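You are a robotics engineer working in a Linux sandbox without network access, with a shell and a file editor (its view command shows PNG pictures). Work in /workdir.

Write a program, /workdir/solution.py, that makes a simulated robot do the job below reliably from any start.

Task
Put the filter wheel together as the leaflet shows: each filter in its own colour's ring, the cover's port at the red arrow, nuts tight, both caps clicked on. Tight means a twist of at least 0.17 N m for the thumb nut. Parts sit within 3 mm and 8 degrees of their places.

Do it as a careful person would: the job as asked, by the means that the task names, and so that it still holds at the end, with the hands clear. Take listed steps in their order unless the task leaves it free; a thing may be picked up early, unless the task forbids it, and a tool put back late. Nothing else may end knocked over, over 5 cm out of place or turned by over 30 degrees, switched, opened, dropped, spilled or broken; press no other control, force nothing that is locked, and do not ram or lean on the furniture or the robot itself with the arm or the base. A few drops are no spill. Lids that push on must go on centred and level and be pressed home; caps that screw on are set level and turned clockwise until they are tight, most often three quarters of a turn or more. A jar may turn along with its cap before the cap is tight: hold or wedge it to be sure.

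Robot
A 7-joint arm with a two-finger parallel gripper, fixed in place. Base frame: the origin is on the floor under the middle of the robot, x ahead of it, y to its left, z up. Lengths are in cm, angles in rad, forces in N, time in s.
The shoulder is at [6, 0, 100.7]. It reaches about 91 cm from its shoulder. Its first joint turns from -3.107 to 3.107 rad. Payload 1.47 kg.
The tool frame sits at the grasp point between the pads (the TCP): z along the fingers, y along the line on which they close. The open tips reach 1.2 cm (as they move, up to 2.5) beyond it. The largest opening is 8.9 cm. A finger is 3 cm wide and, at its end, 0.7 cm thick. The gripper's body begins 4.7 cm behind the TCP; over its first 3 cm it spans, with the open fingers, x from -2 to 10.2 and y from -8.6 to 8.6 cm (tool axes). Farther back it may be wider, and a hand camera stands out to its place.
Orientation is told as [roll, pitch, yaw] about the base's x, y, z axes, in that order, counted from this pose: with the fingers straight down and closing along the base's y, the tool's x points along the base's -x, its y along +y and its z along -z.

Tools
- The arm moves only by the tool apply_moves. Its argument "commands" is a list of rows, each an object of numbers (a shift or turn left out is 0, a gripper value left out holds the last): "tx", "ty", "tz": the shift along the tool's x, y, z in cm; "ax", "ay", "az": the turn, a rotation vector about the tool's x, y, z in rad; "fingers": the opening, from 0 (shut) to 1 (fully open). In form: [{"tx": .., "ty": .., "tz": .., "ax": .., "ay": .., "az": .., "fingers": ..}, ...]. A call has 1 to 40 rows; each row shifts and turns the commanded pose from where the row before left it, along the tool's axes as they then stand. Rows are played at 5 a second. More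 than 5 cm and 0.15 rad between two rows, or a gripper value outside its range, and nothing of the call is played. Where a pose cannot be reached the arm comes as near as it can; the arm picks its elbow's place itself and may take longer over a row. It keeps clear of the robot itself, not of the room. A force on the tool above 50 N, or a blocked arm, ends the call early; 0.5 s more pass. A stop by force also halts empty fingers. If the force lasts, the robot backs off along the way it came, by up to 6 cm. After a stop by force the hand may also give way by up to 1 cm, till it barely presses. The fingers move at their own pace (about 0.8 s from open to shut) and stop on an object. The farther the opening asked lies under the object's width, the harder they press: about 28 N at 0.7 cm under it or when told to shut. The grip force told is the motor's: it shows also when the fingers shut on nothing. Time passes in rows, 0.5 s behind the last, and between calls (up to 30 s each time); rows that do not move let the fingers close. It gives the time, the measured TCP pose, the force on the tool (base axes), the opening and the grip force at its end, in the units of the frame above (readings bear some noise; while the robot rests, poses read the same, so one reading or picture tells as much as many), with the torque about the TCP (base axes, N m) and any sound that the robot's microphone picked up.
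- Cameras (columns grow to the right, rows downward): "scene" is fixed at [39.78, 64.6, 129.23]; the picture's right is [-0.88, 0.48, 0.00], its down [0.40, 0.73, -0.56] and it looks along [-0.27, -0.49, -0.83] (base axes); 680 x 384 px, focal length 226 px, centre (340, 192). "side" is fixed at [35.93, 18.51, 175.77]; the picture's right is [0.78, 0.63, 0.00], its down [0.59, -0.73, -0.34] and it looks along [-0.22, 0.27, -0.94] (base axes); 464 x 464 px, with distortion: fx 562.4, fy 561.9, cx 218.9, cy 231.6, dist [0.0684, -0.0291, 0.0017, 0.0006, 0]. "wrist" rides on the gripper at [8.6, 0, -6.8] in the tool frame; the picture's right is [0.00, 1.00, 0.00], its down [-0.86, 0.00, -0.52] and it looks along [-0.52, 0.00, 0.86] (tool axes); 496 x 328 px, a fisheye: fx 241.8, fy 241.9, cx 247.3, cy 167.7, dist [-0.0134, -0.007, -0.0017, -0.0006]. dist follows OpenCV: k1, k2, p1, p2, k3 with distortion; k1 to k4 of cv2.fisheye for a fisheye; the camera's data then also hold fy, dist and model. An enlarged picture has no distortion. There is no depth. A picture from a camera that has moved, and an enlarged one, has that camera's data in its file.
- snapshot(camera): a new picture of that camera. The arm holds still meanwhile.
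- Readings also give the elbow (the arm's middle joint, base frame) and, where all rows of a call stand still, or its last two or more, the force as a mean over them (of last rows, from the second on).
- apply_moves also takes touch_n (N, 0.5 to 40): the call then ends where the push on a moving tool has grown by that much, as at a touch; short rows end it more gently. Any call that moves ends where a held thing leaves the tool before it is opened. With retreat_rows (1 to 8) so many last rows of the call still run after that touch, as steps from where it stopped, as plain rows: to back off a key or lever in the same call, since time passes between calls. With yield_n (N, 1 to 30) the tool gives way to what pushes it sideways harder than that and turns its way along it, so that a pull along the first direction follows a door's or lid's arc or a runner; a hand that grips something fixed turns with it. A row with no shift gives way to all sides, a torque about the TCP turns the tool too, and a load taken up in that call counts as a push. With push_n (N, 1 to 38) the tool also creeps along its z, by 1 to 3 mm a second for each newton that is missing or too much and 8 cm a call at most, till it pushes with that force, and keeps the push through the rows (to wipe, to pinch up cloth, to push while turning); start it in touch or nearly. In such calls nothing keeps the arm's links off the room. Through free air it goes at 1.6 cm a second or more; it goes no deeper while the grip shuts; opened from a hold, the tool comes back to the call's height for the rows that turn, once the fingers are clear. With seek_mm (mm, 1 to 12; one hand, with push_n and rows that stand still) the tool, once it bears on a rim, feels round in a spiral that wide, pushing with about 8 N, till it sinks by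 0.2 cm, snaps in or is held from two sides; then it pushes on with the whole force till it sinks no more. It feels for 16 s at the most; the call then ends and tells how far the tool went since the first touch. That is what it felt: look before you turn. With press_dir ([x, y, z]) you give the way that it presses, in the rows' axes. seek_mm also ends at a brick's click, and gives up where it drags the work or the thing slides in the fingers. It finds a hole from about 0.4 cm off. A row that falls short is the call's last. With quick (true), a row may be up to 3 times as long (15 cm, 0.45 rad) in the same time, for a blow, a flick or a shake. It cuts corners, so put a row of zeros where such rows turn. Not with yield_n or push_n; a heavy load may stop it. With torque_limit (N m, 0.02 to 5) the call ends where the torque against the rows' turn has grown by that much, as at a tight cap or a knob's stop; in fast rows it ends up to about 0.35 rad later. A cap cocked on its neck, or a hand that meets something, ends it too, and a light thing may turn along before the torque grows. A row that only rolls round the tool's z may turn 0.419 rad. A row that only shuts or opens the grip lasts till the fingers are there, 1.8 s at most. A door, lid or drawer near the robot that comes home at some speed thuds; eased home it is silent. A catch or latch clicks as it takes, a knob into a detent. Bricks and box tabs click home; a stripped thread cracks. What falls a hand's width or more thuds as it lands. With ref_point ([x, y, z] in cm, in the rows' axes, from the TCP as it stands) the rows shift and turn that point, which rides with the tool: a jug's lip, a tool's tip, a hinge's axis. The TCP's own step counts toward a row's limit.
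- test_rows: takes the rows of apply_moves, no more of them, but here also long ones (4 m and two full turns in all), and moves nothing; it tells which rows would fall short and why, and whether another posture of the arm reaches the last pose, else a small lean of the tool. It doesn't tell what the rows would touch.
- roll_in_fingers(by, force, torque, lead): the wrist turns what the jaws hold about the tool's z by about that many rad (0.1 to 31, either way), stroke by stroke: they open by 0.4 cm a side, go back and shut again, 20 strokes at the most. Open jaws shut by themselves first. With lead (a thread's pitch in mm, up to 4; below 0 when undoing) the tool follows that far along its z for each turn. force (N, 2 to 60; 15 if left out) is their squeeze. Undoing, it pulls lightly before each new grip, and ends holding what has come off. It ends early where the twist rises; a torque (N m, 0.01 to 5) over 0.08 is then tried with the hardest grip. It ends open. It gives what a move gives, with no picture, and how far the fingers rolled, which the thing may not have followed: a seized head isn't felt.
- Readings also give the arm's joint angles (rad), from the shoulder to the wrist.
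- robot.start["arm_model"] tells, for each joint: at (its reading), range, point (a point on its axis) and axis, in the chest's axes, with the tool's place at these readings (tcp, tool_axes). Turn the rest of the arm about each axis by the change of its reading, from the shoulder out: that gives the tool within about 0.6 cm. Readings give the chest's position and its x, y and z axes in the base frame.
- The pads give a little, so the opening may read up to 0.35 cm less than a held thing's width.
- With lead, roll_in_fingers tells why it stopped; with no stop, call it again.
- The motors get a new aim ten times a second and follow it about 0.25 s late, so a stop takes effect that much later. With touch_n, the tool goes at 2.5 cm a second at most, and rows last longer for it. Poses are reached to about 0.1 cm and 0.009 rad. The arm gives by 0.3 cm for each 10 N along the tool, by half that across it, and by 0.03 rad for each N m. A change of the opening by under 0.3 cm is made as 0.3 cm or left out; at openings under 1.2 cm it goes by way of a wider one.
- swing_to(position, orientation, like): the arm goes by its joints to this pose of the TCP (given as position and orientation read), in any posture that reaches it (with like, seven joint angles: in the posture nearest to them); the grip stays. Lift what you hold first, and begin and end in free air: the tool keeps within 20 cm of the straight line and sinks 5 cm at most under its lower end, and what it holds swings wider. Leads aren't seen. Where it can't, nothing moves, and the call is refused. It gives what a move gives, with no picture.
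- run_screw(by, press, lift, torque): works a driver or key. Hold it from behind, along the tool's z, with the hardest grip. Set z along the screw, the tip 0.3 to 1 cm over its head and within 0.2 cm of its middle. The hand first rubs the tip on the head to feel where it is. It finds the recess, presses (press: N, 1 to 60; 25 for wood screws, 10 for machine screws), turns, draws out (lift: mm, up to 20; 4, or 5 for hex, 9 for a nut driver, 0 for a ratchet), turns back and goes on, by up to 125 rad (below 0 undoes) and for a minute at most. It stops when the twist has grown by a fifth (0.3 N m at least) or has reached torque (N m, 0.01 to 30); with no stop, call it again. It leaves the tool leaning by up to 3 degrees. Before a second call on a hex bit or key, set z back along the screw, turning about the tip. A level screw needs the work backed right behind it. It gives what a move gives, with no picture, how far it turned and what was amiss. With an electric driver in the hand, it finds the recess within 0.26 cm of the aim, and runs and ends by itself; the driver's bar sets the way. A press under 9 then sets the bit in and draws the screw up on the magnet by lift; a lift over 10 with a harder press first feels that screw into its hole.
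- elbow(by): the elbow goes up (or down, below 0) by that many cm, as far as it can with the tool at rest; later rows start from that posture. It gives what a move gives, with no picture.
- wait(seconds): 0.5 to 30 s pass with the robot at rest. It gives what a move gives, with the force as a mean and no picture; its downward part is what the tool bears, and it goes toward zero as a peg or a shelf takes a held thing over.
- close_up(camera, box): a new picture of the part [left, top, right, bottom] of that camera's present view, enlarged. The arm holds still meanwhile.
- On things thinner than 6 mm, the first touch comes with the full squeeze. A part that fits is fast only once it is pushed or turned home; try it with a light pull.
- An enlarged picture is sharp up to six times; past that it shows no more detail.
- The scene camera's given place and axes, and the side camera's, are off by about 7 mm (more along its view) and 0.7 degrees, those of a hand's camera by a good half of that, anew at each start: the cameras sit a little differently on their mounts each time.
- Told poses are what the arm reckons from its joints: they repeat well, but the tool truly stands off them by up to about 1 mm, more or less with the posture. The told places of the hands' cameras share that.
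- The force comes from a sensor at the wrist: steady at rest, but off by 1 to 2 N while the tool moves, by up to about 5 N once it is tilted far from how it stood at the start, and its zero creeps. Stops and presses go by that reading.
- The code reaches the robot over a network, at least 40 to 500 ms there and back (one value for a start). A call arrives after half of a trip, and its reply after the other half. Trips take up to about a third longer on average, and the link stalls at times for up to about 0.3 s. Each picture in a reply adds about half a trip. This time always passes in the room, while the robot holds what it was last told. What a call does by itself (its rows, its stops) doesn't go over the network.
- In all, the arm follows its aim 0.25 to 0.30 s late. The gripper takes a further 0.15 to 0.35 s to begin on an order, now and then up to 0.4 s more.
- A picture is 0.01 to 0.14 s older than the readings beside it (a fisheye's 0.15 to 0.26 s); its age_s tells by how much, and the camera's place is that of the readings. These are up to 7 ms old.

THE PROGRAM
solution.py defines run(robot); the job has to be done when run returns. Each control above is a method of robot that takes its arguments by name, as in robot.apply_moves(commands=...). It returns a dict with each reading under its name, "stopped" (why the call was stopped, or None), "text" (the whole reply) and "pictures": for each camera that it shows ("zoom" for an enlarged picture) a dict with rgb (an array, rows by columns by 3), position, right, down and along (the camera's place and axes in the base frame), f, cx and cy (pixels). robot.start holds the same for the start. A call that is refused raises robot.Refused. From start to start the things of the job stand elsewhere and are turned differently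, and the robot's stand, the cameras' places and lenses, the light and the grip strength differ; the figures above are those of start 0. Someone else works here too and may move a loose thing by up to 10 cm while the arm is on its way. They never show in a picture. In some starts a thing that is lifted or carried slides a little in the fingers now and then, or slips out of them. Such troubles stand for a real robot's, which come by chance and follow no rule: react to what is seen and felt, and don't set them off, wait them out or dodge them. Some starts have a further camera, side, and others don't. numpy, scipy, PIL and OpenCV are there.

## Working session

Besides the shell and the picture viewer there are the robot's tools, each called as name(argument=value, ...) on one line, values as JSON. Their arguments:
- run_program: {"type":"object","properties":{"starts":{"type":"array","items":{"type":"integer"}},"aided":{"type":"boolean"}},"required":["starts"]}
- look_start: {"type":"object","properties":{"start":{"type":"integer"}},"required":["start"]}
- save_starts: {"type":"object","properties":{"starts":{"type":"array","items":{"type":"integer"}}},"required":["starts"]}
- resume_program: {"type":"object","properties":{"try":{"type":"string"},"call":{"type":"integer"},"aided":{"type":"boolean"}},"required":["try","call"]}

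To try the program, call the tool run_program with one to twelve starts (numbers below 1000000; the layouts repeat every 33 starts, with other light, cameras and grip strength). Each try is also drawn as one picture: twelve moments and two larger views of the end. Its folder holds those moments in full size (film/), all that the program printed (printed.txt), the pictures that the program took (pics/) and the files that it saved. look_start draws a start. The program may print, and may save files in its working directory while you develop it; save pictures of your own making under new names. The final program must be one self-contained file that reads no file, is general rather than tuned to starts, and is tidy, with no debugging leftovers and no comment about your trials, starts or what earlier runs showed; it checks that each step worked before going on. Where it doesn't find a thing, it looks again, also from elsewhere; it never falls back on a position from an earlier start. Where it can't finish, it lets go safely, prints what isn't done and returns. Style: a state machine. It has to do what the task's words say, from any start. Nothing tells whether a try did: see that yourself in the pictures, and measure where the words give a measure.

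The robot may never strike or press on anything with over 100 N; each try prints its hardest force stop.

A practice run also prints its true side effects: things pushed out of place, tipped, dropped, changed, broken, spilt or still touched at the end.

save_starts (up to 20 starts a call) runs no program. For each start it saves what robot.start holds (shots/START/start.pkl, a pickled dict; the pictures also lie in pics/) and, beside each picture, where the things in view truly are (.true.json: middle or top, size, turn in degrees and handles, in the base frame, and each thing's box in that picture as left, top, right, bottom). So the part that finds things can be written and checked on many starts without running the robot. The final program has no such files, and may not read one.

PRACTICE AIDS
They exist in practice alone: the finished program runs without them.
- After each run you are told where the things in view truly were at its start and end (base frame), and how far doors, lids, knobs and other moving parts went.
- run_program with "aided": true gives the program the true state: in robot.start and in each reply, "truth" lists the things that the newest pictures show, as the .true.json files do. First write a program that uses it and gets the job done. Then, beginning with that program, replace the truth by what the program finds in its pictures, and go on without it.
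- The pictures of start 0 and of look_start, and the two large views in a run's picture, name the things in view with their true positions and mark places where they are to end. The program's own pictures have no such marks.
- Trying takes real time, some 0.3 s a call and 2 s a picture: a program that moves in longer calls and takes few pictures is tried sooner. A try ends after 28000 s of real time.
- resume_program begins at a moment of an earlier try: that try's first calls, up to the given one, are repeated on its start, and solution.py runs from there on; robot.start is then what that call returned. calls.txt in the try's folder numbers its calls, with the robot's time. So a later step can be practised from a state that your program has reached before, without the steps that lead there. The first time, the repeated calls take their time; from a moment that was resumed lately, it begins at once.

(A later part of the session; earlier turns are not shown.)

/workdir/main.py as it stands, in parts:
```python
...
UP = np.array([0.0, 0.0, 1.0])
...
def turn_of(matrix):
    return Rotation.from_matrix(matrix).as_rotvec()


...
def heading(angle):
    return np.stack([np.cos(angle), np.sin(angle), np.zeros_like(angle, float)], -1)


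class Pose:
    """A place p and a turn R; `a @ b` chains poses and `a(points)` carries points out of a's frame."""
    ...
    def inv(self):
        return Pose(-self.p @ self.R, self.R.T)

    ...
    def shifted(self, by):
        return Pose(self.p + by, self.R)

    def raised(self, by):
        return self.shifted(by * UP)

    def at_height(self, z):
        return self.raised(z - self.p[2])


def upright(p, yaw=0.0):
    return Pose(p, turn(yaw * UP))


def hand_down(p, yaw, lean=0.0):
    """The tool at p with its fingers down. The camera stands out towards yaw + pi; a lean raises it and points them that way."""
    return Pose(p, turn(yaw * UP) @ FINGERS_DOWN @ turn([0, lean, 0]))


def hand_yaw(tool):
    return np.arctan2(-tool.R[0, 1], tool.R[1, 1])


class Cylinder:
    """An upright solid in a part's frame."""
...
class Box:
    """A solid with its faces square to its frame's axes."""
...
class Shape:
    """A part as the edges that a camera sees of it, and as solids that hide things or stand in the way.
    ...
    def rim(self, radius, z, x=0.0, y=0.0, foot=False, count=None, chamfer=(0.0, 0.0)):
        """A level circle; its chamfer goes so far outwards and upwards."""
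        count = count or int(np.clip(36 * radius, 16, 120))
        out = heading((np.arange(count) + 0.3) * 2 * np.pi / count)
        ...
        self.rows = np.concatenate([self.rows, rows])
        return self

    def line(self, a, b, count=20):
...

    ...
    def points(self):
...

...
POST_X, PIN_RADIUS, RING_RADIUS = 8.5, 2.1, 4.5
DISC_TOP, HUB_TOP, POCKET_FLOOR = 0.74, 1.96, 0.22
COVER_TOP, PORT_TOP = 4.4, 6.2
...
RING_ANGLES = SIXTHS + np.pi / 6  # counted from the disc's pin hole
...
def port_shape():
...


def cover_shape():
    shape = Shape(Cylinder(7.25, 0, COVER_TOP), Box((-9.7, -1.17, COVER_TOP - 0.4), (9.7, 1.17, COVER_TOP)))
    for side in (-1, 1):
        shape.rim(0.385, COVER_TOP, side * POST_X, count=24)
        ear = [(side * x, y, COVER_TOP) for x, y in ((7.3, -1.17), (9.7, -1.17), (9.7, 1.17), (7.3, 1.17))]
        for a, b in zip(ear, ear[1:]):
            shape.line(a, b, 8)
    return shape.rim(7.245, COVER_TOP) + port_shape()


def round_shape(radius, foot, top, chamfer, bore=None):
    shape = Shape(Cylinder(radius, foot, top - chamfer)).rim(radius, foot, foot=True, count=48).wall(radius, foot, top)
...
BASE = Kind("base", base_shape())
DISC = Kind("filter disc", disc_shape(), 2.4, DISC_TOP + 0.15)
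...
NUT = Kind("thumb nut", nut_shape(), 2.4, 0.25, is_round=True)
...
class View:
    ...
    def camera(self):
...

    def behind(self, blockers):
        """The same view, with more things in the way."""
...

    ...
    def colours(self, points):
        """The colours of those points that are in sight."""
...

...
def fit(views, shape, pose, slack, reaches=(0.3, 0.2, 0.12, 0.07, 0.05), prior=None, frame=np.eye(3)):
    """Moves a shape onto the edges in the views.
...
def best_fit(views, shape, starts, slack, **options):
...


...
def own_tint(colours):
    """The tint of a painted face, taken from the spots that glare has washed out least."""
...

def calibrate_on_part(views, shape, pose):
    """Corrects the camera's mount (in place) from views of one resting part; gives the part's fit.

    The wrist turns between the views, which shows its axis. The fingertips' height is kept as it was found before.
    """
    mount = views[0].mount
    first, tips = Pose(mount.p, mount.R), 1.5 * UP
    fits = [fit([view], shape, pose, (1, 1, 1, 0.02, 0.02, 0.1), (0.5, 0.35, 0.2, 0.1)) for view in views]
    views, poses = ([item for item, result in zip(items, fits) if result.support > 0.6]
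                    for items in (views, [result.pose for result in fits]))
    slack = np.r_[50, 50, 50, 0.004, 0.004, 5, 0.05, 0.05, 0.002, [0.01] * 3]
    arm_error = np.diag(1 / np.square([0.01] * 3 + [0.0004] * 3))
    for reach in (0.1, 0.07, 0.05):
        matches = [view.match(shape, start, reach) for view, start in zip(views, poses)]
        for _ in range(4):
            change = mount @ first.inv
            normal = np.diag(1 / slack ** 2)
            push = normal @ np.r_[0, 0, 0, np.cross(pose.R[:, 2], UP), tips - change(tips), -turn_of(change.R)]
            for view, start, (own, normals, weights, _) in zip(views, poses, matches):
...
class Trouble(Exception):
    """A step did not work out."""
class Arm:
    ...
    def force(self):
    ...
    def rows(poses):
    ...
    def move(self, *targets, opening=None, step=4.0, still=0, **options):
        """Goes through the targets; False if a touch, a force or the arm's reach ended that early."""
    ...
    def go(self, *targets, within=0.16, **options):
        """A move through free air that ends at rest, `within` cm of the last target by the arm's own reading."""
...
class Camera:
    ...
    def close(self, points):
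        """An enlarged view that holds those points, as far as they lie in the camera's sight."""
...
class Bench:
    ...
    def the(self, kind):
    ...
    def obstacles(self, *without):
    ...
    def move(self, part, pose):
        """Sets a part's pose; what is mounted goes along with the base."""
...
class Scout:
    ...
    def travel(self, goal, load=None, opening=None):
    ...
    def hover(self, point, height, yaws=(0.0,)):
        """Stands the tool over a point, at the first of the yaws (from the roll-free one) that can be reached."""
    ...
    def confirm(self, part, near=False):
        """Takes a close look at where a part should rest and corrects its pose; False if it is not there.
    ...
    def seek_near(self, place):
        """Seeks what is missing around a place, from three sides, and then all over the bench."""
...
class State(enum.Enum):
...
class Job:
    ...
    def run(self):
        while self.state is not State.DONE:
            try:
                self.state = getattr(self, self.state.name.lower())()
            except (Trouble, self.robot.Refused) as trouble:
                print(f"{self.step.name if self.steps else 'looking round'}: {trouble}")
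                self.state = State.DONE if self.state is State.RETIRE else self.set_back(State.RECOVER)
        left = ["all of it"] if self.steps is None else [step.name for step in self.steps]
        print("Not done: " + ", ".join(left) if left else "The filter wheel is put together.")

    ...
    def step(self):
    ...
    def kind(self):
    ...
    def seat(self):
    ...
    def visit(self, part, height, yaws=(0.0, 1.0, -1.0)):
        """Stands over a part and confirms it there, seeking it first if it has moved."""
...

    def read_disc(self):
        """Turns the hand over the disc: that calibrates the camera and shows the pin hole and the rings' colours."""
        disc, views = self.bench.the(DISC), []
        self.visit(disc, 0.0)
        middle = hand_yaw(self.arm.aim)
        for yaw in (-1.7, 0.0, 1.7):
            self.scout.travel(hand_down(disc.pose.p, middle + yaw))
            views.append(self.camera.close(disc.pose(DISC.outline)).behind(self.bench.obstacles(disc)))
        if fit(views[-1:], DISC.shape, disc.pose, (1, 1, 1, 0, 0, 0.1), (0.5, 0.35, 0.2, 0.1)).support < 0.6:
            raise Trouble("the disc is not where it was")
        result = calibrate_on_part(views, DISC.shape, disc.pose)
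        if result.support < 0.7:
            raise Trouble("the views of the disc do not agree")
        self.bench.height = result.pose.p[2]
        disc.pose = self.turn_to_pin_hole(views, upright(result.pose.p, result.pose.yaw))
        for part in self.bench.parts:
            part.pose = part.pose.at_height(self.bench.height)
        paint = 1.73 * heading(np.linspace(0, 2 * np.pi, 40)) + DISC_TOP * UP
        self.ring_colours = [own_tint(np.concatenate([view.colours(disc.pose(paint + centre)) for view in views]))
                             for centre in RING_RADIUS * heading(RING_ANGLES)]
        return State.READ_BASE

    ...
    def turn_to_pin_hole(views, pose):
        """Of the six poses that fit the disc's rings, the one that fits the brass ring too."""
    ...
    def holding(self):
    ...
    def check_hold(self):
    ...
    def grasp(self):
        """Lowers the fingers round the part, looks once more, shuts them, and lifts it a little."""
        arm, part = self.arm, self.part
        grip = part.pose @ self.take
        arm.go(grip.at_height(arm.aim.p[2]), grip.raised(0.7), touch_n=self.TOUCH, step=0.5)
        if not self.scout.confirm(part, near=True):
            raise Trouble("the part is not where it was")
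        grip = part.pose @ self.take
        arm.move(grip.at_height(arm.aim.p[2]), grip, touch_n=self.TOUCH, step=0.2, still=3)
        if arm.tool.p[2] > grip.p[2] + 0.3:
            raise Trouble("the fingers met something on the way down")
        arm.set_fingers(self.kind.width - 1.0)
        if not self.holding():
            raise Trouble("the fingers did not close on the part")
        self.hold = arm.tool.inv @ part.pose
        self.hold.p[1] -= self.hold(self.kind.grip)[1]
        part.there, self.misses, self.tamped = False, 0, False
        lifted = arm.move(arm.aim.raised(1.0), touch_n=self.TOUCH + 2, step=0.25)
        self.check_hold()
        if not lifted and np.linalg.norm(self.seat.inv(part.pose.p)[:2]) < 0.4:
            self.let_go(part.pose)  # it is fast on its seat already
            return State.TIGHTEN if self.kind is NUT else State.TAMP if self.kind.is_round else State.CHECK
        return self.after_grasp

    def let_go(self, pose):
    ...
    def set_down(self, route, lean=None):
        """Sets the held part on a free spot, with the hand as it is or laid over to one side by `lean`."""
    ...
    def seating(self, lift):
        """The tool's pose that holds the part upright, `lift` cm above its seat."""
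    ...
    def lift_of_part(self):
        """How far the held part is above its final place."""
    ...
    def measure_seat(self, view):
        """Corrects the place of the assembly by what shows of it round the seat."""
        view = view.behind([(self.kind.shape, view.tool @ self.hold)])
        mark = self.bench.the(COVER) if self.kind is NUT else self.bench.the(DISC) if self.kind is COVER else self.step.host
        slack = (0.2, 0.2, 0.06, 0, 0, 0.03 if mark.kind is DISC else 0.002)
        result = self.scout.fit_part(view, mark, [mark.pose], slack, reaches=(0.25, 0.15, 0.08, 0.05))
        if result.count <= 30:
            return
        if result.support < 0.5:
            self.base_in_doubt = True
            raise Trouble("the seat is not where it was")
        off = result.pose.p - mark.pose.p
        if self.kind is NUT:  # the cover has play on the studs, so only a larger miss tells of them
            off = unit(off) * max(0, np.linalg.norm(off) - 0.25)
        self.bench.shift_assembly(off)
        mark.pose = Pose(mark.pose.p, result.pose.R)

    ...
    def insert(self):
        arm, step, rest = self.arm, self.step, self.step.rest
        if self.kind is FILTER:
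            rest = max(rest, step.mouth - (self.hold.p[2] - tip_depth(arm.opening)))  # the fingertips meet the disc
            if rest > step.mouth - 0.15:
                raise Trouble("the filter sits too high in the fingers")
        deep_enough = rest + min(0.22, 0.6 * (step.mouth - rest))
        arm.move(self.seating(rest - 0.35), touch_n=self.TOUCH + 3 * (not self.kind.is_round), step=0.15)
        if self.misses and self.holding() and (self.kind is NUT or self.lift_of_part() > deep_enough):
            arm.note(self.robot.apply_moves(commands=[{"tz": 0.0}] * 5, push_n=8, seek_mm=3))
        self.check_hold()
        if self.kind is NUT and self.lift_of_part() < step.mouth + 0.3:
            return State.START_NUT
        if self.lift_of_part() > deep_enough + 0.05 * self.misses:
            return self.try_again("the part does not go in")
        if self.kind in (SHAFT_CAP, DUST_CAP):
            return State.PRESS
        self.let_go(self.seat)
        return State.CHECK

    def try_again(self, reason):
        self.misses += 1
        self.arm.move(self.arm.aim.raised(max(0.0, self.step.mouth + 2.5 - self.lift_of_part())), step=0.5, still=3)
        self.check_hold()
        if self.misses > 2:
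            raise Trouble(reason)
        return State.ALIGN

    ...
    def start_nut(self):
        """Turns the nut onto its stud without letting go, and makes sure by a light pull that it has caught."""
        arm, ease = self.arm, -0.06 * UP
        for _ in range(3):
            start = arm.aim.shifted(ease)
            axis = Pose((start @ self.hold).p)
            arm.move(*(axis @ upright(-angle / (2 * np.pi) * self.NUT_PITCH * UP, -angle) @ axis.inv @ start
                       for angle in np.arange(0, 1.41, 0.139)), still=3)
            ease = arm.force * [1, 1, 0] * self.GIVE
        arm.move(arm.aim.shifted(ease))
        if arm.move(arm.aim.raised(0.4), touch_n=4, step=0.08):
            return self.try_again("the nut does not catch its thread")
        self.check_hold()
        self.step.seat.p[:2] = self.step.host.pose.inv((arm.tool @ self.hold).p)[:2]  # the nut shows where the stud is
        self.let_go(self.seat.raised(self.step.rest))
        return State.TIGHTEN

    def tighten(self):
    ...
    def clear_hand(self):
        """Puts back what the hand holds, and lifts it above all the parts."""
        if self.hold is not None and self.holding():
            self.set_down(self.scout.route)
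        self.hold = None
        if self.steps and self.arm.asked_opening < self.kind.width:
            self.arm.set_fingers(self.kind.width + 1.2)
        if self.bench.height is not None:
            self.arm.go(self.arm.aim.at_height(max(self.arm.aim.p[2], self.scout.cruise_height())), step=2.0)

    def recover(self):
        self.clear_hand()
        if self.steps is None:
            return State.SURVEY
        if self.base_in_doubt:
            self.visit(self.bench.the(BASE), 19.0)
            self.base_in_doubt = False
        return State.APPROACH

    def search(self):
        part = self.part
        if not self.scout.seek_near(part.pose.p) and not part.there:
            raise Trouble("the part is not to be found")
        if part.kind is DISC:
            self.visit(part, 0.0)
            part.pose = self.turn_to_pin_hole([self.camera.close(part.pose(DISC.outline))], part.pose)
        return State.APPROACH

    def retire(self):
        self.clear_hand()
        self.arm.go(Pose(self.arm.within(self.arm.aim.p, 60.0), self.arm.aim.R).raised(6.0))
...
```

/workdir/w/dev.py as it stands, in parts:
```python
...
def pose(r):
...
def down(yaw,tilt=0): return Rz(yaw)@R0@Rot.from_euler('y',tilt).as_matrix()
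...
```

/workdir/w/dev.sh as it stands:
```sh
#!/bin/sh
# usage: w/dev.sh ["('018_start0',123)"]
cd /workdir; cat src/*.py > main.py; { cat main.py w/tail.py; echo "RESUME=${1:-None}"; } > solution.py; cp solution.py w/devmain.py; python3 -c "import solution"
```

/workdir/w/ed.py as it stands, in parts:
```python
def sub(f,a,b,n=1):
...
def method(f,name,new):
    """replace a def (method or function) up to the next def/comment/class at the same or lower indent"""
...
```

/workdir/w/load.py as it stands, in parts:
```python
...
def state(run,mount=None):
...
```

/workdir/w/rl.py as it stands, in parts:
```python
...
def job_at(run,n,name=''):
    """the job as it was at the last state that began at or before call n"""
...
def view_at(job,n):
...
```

```bash
cd /workdir; for r in runs/021_*; do grep -A7 "^== START_NUT" $r/trace.txt | grep "apply_moves" | python3 -c "
import sys,re
o=[]
for l in sys.stdin:
    z=re.search(r'p=\[.*?, .*?, (.*?)\]',l).group(1); F=re.search(r'F=\[(.*?), (.*?), (.*?)\]',l).groups(); k=re.search(r'moves\[(\d+)\]',l).group(1)
    o.append(f'{z}/{float(F[2]):.1f}'+('T' if 'stopped' in l else '')+(' |' if k=='2' else ''))
print('$r'[9:],' '.join(o))
"; done; python3 w/tr.py 021_start34 228 256 | cut -c1-250
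```

```text
start2 85.77/1.6 85.78/1.6 85.75/0.1 85.75/0.2 85.75/-0.2T 85.75/0.2 | 85.7/0.9 85.67/0.3 85.64/-0.2 85.64/-0.2 85.64/-0.7T 85.65/0.0 |
start31 85.86/2.2 85.84/1.3 85.81/-2.7 85.81/-2.8 85.81/-0.6T 85.81/0.3 | 85.82/1.3 85.8/1.3 85.78/0.0 85.78/0.1 85.78/0.2T 85.76/0.3 |
start34 85.76/0.0 85.74/0.1 85.75/-0.0 85.75/0.1 85.75/-0.5T 85.75/-0.0 | 85.82/-1.1 85.76/-1.8 85.76/0.6 85.76/0.7 85.76/-0.9T 85.75/-0.1 |
start36 85.81/0.6 85.79/0.6 85.77/0.5 85.77/0.6 85.77/-0.5T 85.77/0.4 | 85.81/0.4 85.79/0.5 85.79/0.6 85.79/0.5 85.79/-0.1T 85.8/0.6 |
start40 85.8/5.0 85.77/4.3 85.74/3.0 85.74/2.9 85.74/-1.4 87.79/-13.9
start42 
start46 85.95/1.0 85.91/0.3 85.88/0.0 85.88/0.0 85.88/-0.6T 85.88/-0.0 | 85.76/-0.1 85.74/0.3 85.69/-0.0 85.69/0.1 85.69/-0.8T 85.7/-0.1 |
start47 85.76/-0.7 85.72/-0.6 85.68/-3.6 85.68/-4.0 85.68/-1.8T 85.69/-1.0 | 86.06/-3.7 86.04/-6.2 86.02/-7.4 86.02/-7.3 86.02/-4.9T 86.04/-1.3 |
start54 85.84/0.3 85.8/0.8 85.77/-4.9 85.77/0.1 85.77/-2.0T 85.76/-0.0 | 85.74/0.1 85.7/0.2 85.67/-2.6 85.67/-2.8 85.67/-1.0T 85.72/-0.1 |
start59 85.76/0.5 85.74/0.8 85.72/0.6 85.72/0.6 85.72/0.0T 85.72/0.5 | 85.72/0.6 85.7/0.4 85.68/0.3 85.68/0.4 85.68/0.0T 85.68/0.4 |
start62 85.78/0.7 85.74/1.2 85.73/-0.0 85.73/0.2 85.73/-0.6T 85.73/0.2 | 85.72/1.2 85.67/0.7 85.66/-3.4 85.66/-3.5 85.66/-0.7T 85.67/-0.0 |
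start8 86.0/0.4 85.98/0.3 85.97/0.3 85.97/0.2 85.97/-0.3T 85.97/0.3 | 86.09/-1.9 86.09/-2.8 86.08/-2.9 86.08/-2.8 86.08/-1.2T 86.08/0.2 |
 #228 mv[14] t=473.8 p=[26.47,47.66,85.76] o=[-0.977] F=[-0.22,0.31,0.01] w=2.39/26.4 
 #229 mv[14] t=477.2 p=[26.52,47.65,85.74] o=[-2.368] F=[0.35,-0.15,0.13] w=2.39/25.8 
 #230 mv[14] t=480.6 p=[26.53,47.55,85.75] o=[2.529] F=[-0.15,-0.01,-0.03] w=2.39/25.6 
 #231 mv[1] t=481.4 p=[26.53,47.55,85.75] o=[2.531] F=[-0.2,0.05,0.05] w=2.39/25.2 
 #232 mv[6] {touch_n: 4} t=482.8 p=[26.53,47.55,85.75] o=[2.531] F=[-0.3,-0.1,-0.5] w=2.39/25.6 [TOUCH@4
 #233 mv[2] t=484.2 p=[26.54,47.55,85.75] o=[2.531] F=[-0.15,0.24,-0.01] w=3.08/0.1 
== TIGHTEN @233 [thumb nut 1]
 #234 mv[4] t=485.7 p=[26.53,47.55,85.75] o=[2.531] F=[-0.1,0.34,0.13] w=3.08/0.1 
   find_on_seat NUT s=0.98 n=124 p=[26.48 47.58 82.99] yaw=3.4 tilt=0.010
 #236 mv[5] t=487.9 p=[26.49,47.68,85.73] o=[2.531] F=[-0.14,0.23,0.04] w=3.08/0.1 
 #237 mv[4] t=489.4 p=[26.53,47.59,85.74] o=[2.531] F=[-0.22,0.25,0.18] w=3.08/0.0 
 #238 roll_in_fingers[0] {by: 31.0,force: 15,torque: 0.25,lead: 1.0} t=551.3 p=[26.5,47.67,85.38] o=[1.651] F=[0.06,0.32,-0.02] w=3.56/0.1 [fingers rolled: 16.581,strokes: 6]
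 #239 mv[4] t=552.7 p=[26.5,47.67,85.38] o=[1.651] F=[-0.12,0.28,0.05] w=3.56/0.1 
   find_on_seat NUT s=0.94 n=124 p=[26.49 47.58 82.75] yaw=3.4 tilt=0.012
 #241 mv[5] t=554.8 p=[26.49,47.54,85.5] o=[1.651] F=[-0.1,0.25,0.04] w=3.6/0.0 
 #242 roll_in_fingers[0] {by: 25.854958099911126,force: 15,torque: 0.25,lead: 1.0} t=614.9 p=[26.52,47.7,85.26] o=[1.651] F=[-0.1,0.46,-0.64] w=3.56/0.1 [fingers rolled: 15.708,strokes: 6]
 #243 mv[4] t=616.3 p=[26.52,47.7,85.27] o=[1.651] F=[-0.12,0.25,-0.02] w=3.56/0.1 
   find_on_seat NUT s=0.94 n=124 p=[26.5 47.6 82.47] yaw=3.4 tilt=0.008
 #245 mv[5] t=618.4 p=[26.55,47.58,85.19] o=[1.651] F=[-0.13,0.33,-0.01] w=3.56/0.1 
 #246 roll_in_fingers[0] {by: 7.981043875453755,force: 15,torque: 0.25,lead: 1.0} t=641.6 p=[26.48,47.61,85.13] o=[2.773] F=[0.03,0.2,-0.17] w=3.56/0.0 [fingers rolled: 1.449,strokes: 3,stopped: the twist at the wrist rose to the 
 #247 mv[4] t=643.0 p=[26.48,47.61,85.13] o=[2.773] F=[0.01,0.26,-0.17] w=3.56/0.0 
   find_on_seat NUT s=0.96 n=124 p=[26.49 47.6 82.43] yaw=3.4 tilt=0.008
 #249 mv[5] t=645.1 p=[26.48,47.61,85.13] o=[2.773] F=[0.0,0.24,-0.16] w=3.56/0.1 
 #250 roll_in_fingers[0] {by: 7.0,force: 15,torque: 0.25,lead: 1.0} t=656.6 p=[26.48,47.61,85.13] o=[2.739] F=[0.13,0.15,0.06] w=3.56/0.0 [fingers rolled: 0.017,strokes: 2,stopped: the twist at the wrist rose to the torque asked f
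 #251 mv[4] t=658.0 p=[26.48,47.61,85.13] o=[2.739] F=[0.05,0.2,0.06] w=3.56/0.1 
   find_on_seat NUT s=0.97 n=124 p=[26.5 47.6 82.44] yaw=3.4 tilt=0.009
== FINISH_STEP @252 [thumb nut 1]
== APPROACH @252 [thumb nut 2]
 #254 mv[26] t=665.6 p=[47.02,50.91,89.16] o=[-0.697] F=[-0.01,0.25,0.13] w=3.56/0.1 
   confirm NUT s=0.21 n=122 p=[46.94 50.99 74.8 ] yaw=-0.0 tilt=0.000
   confirm NUT s=0.93 n=122 p=[47.32 50.6 73.96] yaw=0.0 tilt=0.000
== GRASP @255 [thumb nut 2]
 #256 mv[28] {touch_n: 5.0} t=672.9 p=[47.3,50.59,77.38] o=[-0.697] F=[-0.01,0.33,0.07] w=3.56/0.1 
```

```bash
cd /workdir; cat > /tmp/e.py <<'E'
exec(open('/workdir/w/ed.py').read())
method('20','cover_shape','''
def cover_shape():
    shape = Shape(Cylinder(7.25, 0, COVER_TOP), Box((-9.7, -1.17, COVER_TOP - 0.4), (9.7, 1.17, COVER_TOP))).rim(7.235, COVER_TOP)
    shape.rows = shape.rows[np.abs(shape.points[:, 1]) > 1.3]  # the ears are flush with the top
    for side in (-1, 1):
        shape.rim(0.41, COVER_TOP, side * POST_X, count=24)
        ear = [(side * x, y, COVER_TOP - 0.02) for x, y in ((7.3, -1.19), (9.68, -1.19), (9.68, 1.19), (7.3, 1.19))]
        for a, b in zip(ear, ear[1:]):
            shape.line(a, b, 8)
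    return shape + port_shape()
''')
sub('30','''def calibrate_on_part(views, shape, pose):
    """Corrects the camera's mount (in place) from views of one resting part; gives the part's fit.
''','''def calibrate_on_part(views, shape, poses):
    """Corrects the camera's mount (in place) from views of one resting part and its pose in each; gives the part's fit.
''')
sub('30','''    mount = views[0].mount
    first, tips = Pose(mount.p, mount.R), 1.5 * UP
    fits = [fit([view], shape, pose, (1, 1, 1, 0.02, 0.02, 0.1), (0.5, 0.35, 0.2, 0.1)) for view in views]
    views, poses = ([item for item, result in zip(items, fits) if result.support > 0.6]
                    for items in (views, [result.pose for result in fits]))
''','''    mount, pose = views[0].mount, poses[0]
    first, tips = Pose(mount.p, mount.R), 1.5 * UP
''')
method('60','read_disc','''
    def circle_disc(self):
        """Turns the hand over the disc; gives the views that show it, and its pose in each."""
        disc, views, poses = self.bench.the(DISC), [], []
        self.visit(disc, 0.0)
        middle = hand_yaw(self.arm.aim)
        starts = [disc.pose.shifted([x, y, 0]) for x, y in itertools.product((-0.7, -0.35, 0, 0.35, 0.7), repeat=2)]
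        for yaw in (-1.7, 0.0, 1.7):
            self.scout.travel(hand_down(disc.pose.p, middle + yaw))
            view = self.camera.close(disc.pose(DISC.outline)).behind(self.bench.obstacles(disc))
            result = best_fit([view], DISC.shape, starts, (1, 1, 1, 0.02, 0.02, 0.1), reaches=(0.35, 0.2, 0.1))
            if result.support > 0.6:
                views.append(view)
                poses.append(result.pose)
        if len(views) < 2:
            raise Trouble("the disc is not where it was")
        return views, poses

    def read_disc(self):
        """Views of the disc from three sides calibrate the camera and show the pin hole and the rings' colours."""
        disc, (views, poses) = self.bench.the(DISC), self.circle_disc()
        result = calibrate_on_part(views, DISC.shape, poses)
        if result.support < 0.7:
            raise Trouble("the views of the disc do not agree")
        self.bench.height = result.pose.p[2]
        disc.pose = self.turn_to_pin_hole(views, upright(result.pose.p, result.pose.yaw))
        for part in self.bench.parts:
            part.pose = part.pose.at_height(self.bench.height)
        paint = 1.73 * heading(np.linspace(0, 2 * np.pi, 40)) + DISC_TOP * UP
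        self.ring_colours = [own_tint(np.concatenate([view.colours(disc.pose(paint + centre)) for view in views]))
                             for centre in RING_RADIUS * heading(RING_ANGLES)]
        return State.READ_BASE
''')
sub('60','''        if part.kind is DISC:
            self.visit(part, 0.0)
            part.pose = self.turn_to_pin_hole([self.camera.close(part.pose(DISC.outline))], part.pose)
''','''        if part.kind is DISC:
            try:
                part.pose = self.turn_to_pin_hole(self.circle_disc()[0], part.pose)
            except Trouble:
                part.there = False
                raise
''')
sub('60','''        lifted = arm.move(arm.aim.raised(1.0), touch_n=self.TOUCH + 2, step=0.25)
        self.check_hold()
        if not lifted and np.linalg.norm(self.seat.inv(part.pose.p)[:2]) < 0.4:
            self.let_go(part.pose)  # it is fast on its seat already
            return State.TIGHTEN if self.kind is NUT else State.TAMP if self.kind.is_round else State.CHECK
        return self.after_grasp
''','''        if not self.lift(1.0) and np.linalg.norm(self.seat.inv(part.pose.p)[:2]) < 0.4:
            return self.leave_on_seat()
        return self.after_grasp

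    def lift(self, by):
        """Lifts the held part gently; False if something holds it down."""
        lifted = self.arm.move(self.arm.aim.raised(by), touch_n=self.TOUCH + 2, step=0.25)
        self.check_hold()
        return lifted

    def leave_on_seat(self):
        """Lets go of a part that is fast on its seat already."""
        self.let_go(self.seat.raised(self.lift_of_part()))
        return State.TIGHTEN if self.kind is NUT else State.TAMP if self.kind.is_round else State.CHECK
''')
sub('60','''        self.arm.move(self.arm.aim.raised(max(0.0, self.step.mouth + 2.5 - self.lift_of_part())), step=0.5, still=3)
        self.check_hold()
        if self.misses > 2:''','''        if not self.lift(max(0.3, self.step.mouth + 2.5 - self.lift_of_part())):
            return self.leave_on_seat()
        self.arm.go(self.arm.aim)
        if self.misses > 2:''')
sub('60','''        deep_enough = rest + min(0.22, 0.6 * (step.mouth - rest))
        arm.move(self.seating(rest - 0.35), touch_n=self.TOUCH + 3 * (not self.kind.is_round), step=0.15)
''','''        deep_enough = rest + min(0.22 if self.kind.is_round else 0.4, 0.6 * (step.mouth - rest))
        for push in (self.TOUCH + 3 * (not self.kind.is_round), self.TOUCH + 3):  # a chamfer may brake it once
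            arm.move(self.seating(rest - 0.35), touch_n=push, step=0.15)
            if self.kind is NUT or not self.holding() or self.lift_of_part() <= deep_enough:
                break
''')
sub('60','''        if arm.move(arm.aim.raised(0.4), touch_n=4, step=0.08):
            return self.try_again("the nut does not catch its thread")
        self.check_hold()
        self.step.seat.p[:2] = self.step.host.pose.inv((arm.tool @ self.hold).p)[:2]  # the nut shows where the stud is
        self.let_go(self.seat.raised(self.step.rest))
        return State.TIGHTEN
''','''        if arm.move(arm.aim.raised(1.0), touch_n=4 + float(np.clip(arm.force[2], 0, 4)), step=0.08):
            return self.try_again("the nut does not catch its thread")
        self.check_hold()
        self.step.seat.p[:2] = self.step.host.pose.inv((arm.tool @ self.hold).p)[:2]  # the nut shows where the stud is
        return self.leave_on_seat()
''')
sub('60','''        if self.hold is not None and self.holding():
            self.set_down(self.scout.route)
''','''        if self.hold is not None and self.holding():
            if self.lift(1.5):
                self.set_down(self.scout.route)
            else:
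                self.let_go(self.arm.tool @ self.hold)
''')
sub('60','''        if self.base_in_doubt:
            self.visit(self.bench.the(BASE), 19.0)
            self.base_in_doubt = False
        return State.APPROACH
''','''        if self.base_in_doubt:
            base = self.bench.the(BASE)
            self.scout.hover(base.pose.p, 19.0, (0.0, 1.0, -1.0))
            if not self.scout.confirm(base) and not self.scout.seek_near(base.pose.p, BASE):
                print("The base cannot be made out; something may be lying on it.")
            base.there, self.base_in_doubt = True, False
        return State.APPROACH
''')
sub('60','''        if result.support < 0.5:
            self.base_in_doubt = True
            raise''','''        if result.support < 0.45:
            raise''')
sub('60','''                self.state = State.DONE if self.state is State.RETIRE''','''                self.base_in_doubt |= State.ALIGN.value <= self.state.value <= State.CHECK.value
                self.state = State.DONE if self.state is State.RETIRE''')
E
python3 /tmp/e.py; grep -n "seek_near\|take_stock\|def survey\|\.survey(" src/*.py
```

```text
src/50_bench.py:274:    def take_stock(self, views):
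src/50_bench.py:287:    def survey(self):
src/50_bench.py:309:                self.take_stock(views)
src/50_bench.py:312:    def seek_near(self, place):
src/50_bench.py:316:            self.take_stock([self.camera.wide()])
src/50_bench.py:319:        return self.survey()
src/60_job.py:96:    def survey(self):
src/60_job.py:103:        if not self.scout.survey():
src/60_job.py:114:            if not self.scout.seek_near(part.pose.p):
src/60_job.py:585:            if not self.scout.confirm(base) and not self.scout.seek_near(base.pose.p, BASE):
src/60_job.py:592:        if not self.scout.seek_near(part.pose.p) and not part.there:
```

```bash
cd /workdir; cat > /tmp/e.py <<'E'
exec(open('/workdir/w/ed.py').read())
sub('60','''            if not self.scout.confirm(base) and not self.scout.seek_near(base.pose.p, BASE):
                print("The base cannot be made out; something may be lying on it.")
            base.there, self.base_in_doubt = True, False
''','''            if not self.scout.confirm(base):
                self.scout.seek_near(base.pose.p)
            base.there, self.base_in_doubt = True, False  # if it is not made out, something lies on it
''')
E
python3 /tmp/e.py; sh w/dev.sh; cat > /tmp/a.py <<'E'
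exec(open('/workdir/w/rl.py').read())
import time
for run,at,ns in (('021_start42',28,(33,35,37)),('021_start36',48,(53,55,57))):
    job=job_at(run,at,'read_disc'); disc=job.bench.the(DISC); L=job.robot.L
    ns=[n for n in range(ns[0]-2,ns[-1]+1) if L[n][0]=='close_up'][-3:]
    vs=[view_at(job,n) for n in ns]; t=time.time()
    starts = [disc.pose.shifted([x, y, 0]) for x, y in itertools.product((-0.7, -0.35, 0, 0.35, 0.7), repeat=2)]
    rs=[best_fit([v], DISC.shape, starts, (1, 1, 1, 0.02, 0.02, 0.1), reaches=(0.35, 0.2, 0.1)) for v in vs]
    print(disc.pose.p,[(round(r.support,2),r.pose.p) for r in rs],time.time()-t)
    m=Pose(job.camera.mount.p,job.camera.mount.R)
    r=calibrate_on_part(vs,DISC.shape,[r.pose for r in rs]); print(r.support,r.pose.p,job.camera.mount.p-m.p,np.degrees(turn_of(job.camera.mount.R@m.R.T)),m.p-job.camera.told.p,[x['centre'] for x in vs[0].truth if 'disc' in x['name']])
E
python3 /tmp/a.py
```

```text
[-15.42  38.61  74.35] [(np.float64(0.99), array([-15.15,  38.67,  74.05])), (np.float64(0.92), array([-15.3 ,  38.62,  74.06])), (np.float64(1.0), array([-15.23,  38.46,  74.05]))] 3.736077308654785
0.9761092150170648 [-15.2   38.57  74.04] [ 0.06 -0.    0.07] [-0.01 -0.47 -0.01] [0.09 0.37 0.68] [[-15.2, 38.6, 75.0]]
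[-6.29 37.59 74.3 ] [(np.float64(0.97), array([-6.09, 37.91, 74.05])), (np.float64(0.86), array([-6.3 , 37.79, 74.07])), (np.float64(0.98), array([-6.15, 37.58, 74.06]))] 3.292217969894409
0.9436860068259386 [-6.14 37.75 74.05] [ 0.03 -0.05  0.08] [-0.3  -0.49 -0.01] [ 0.24 -0.15 -0.26] [[-6.1, 37.8, 75.0]]
```

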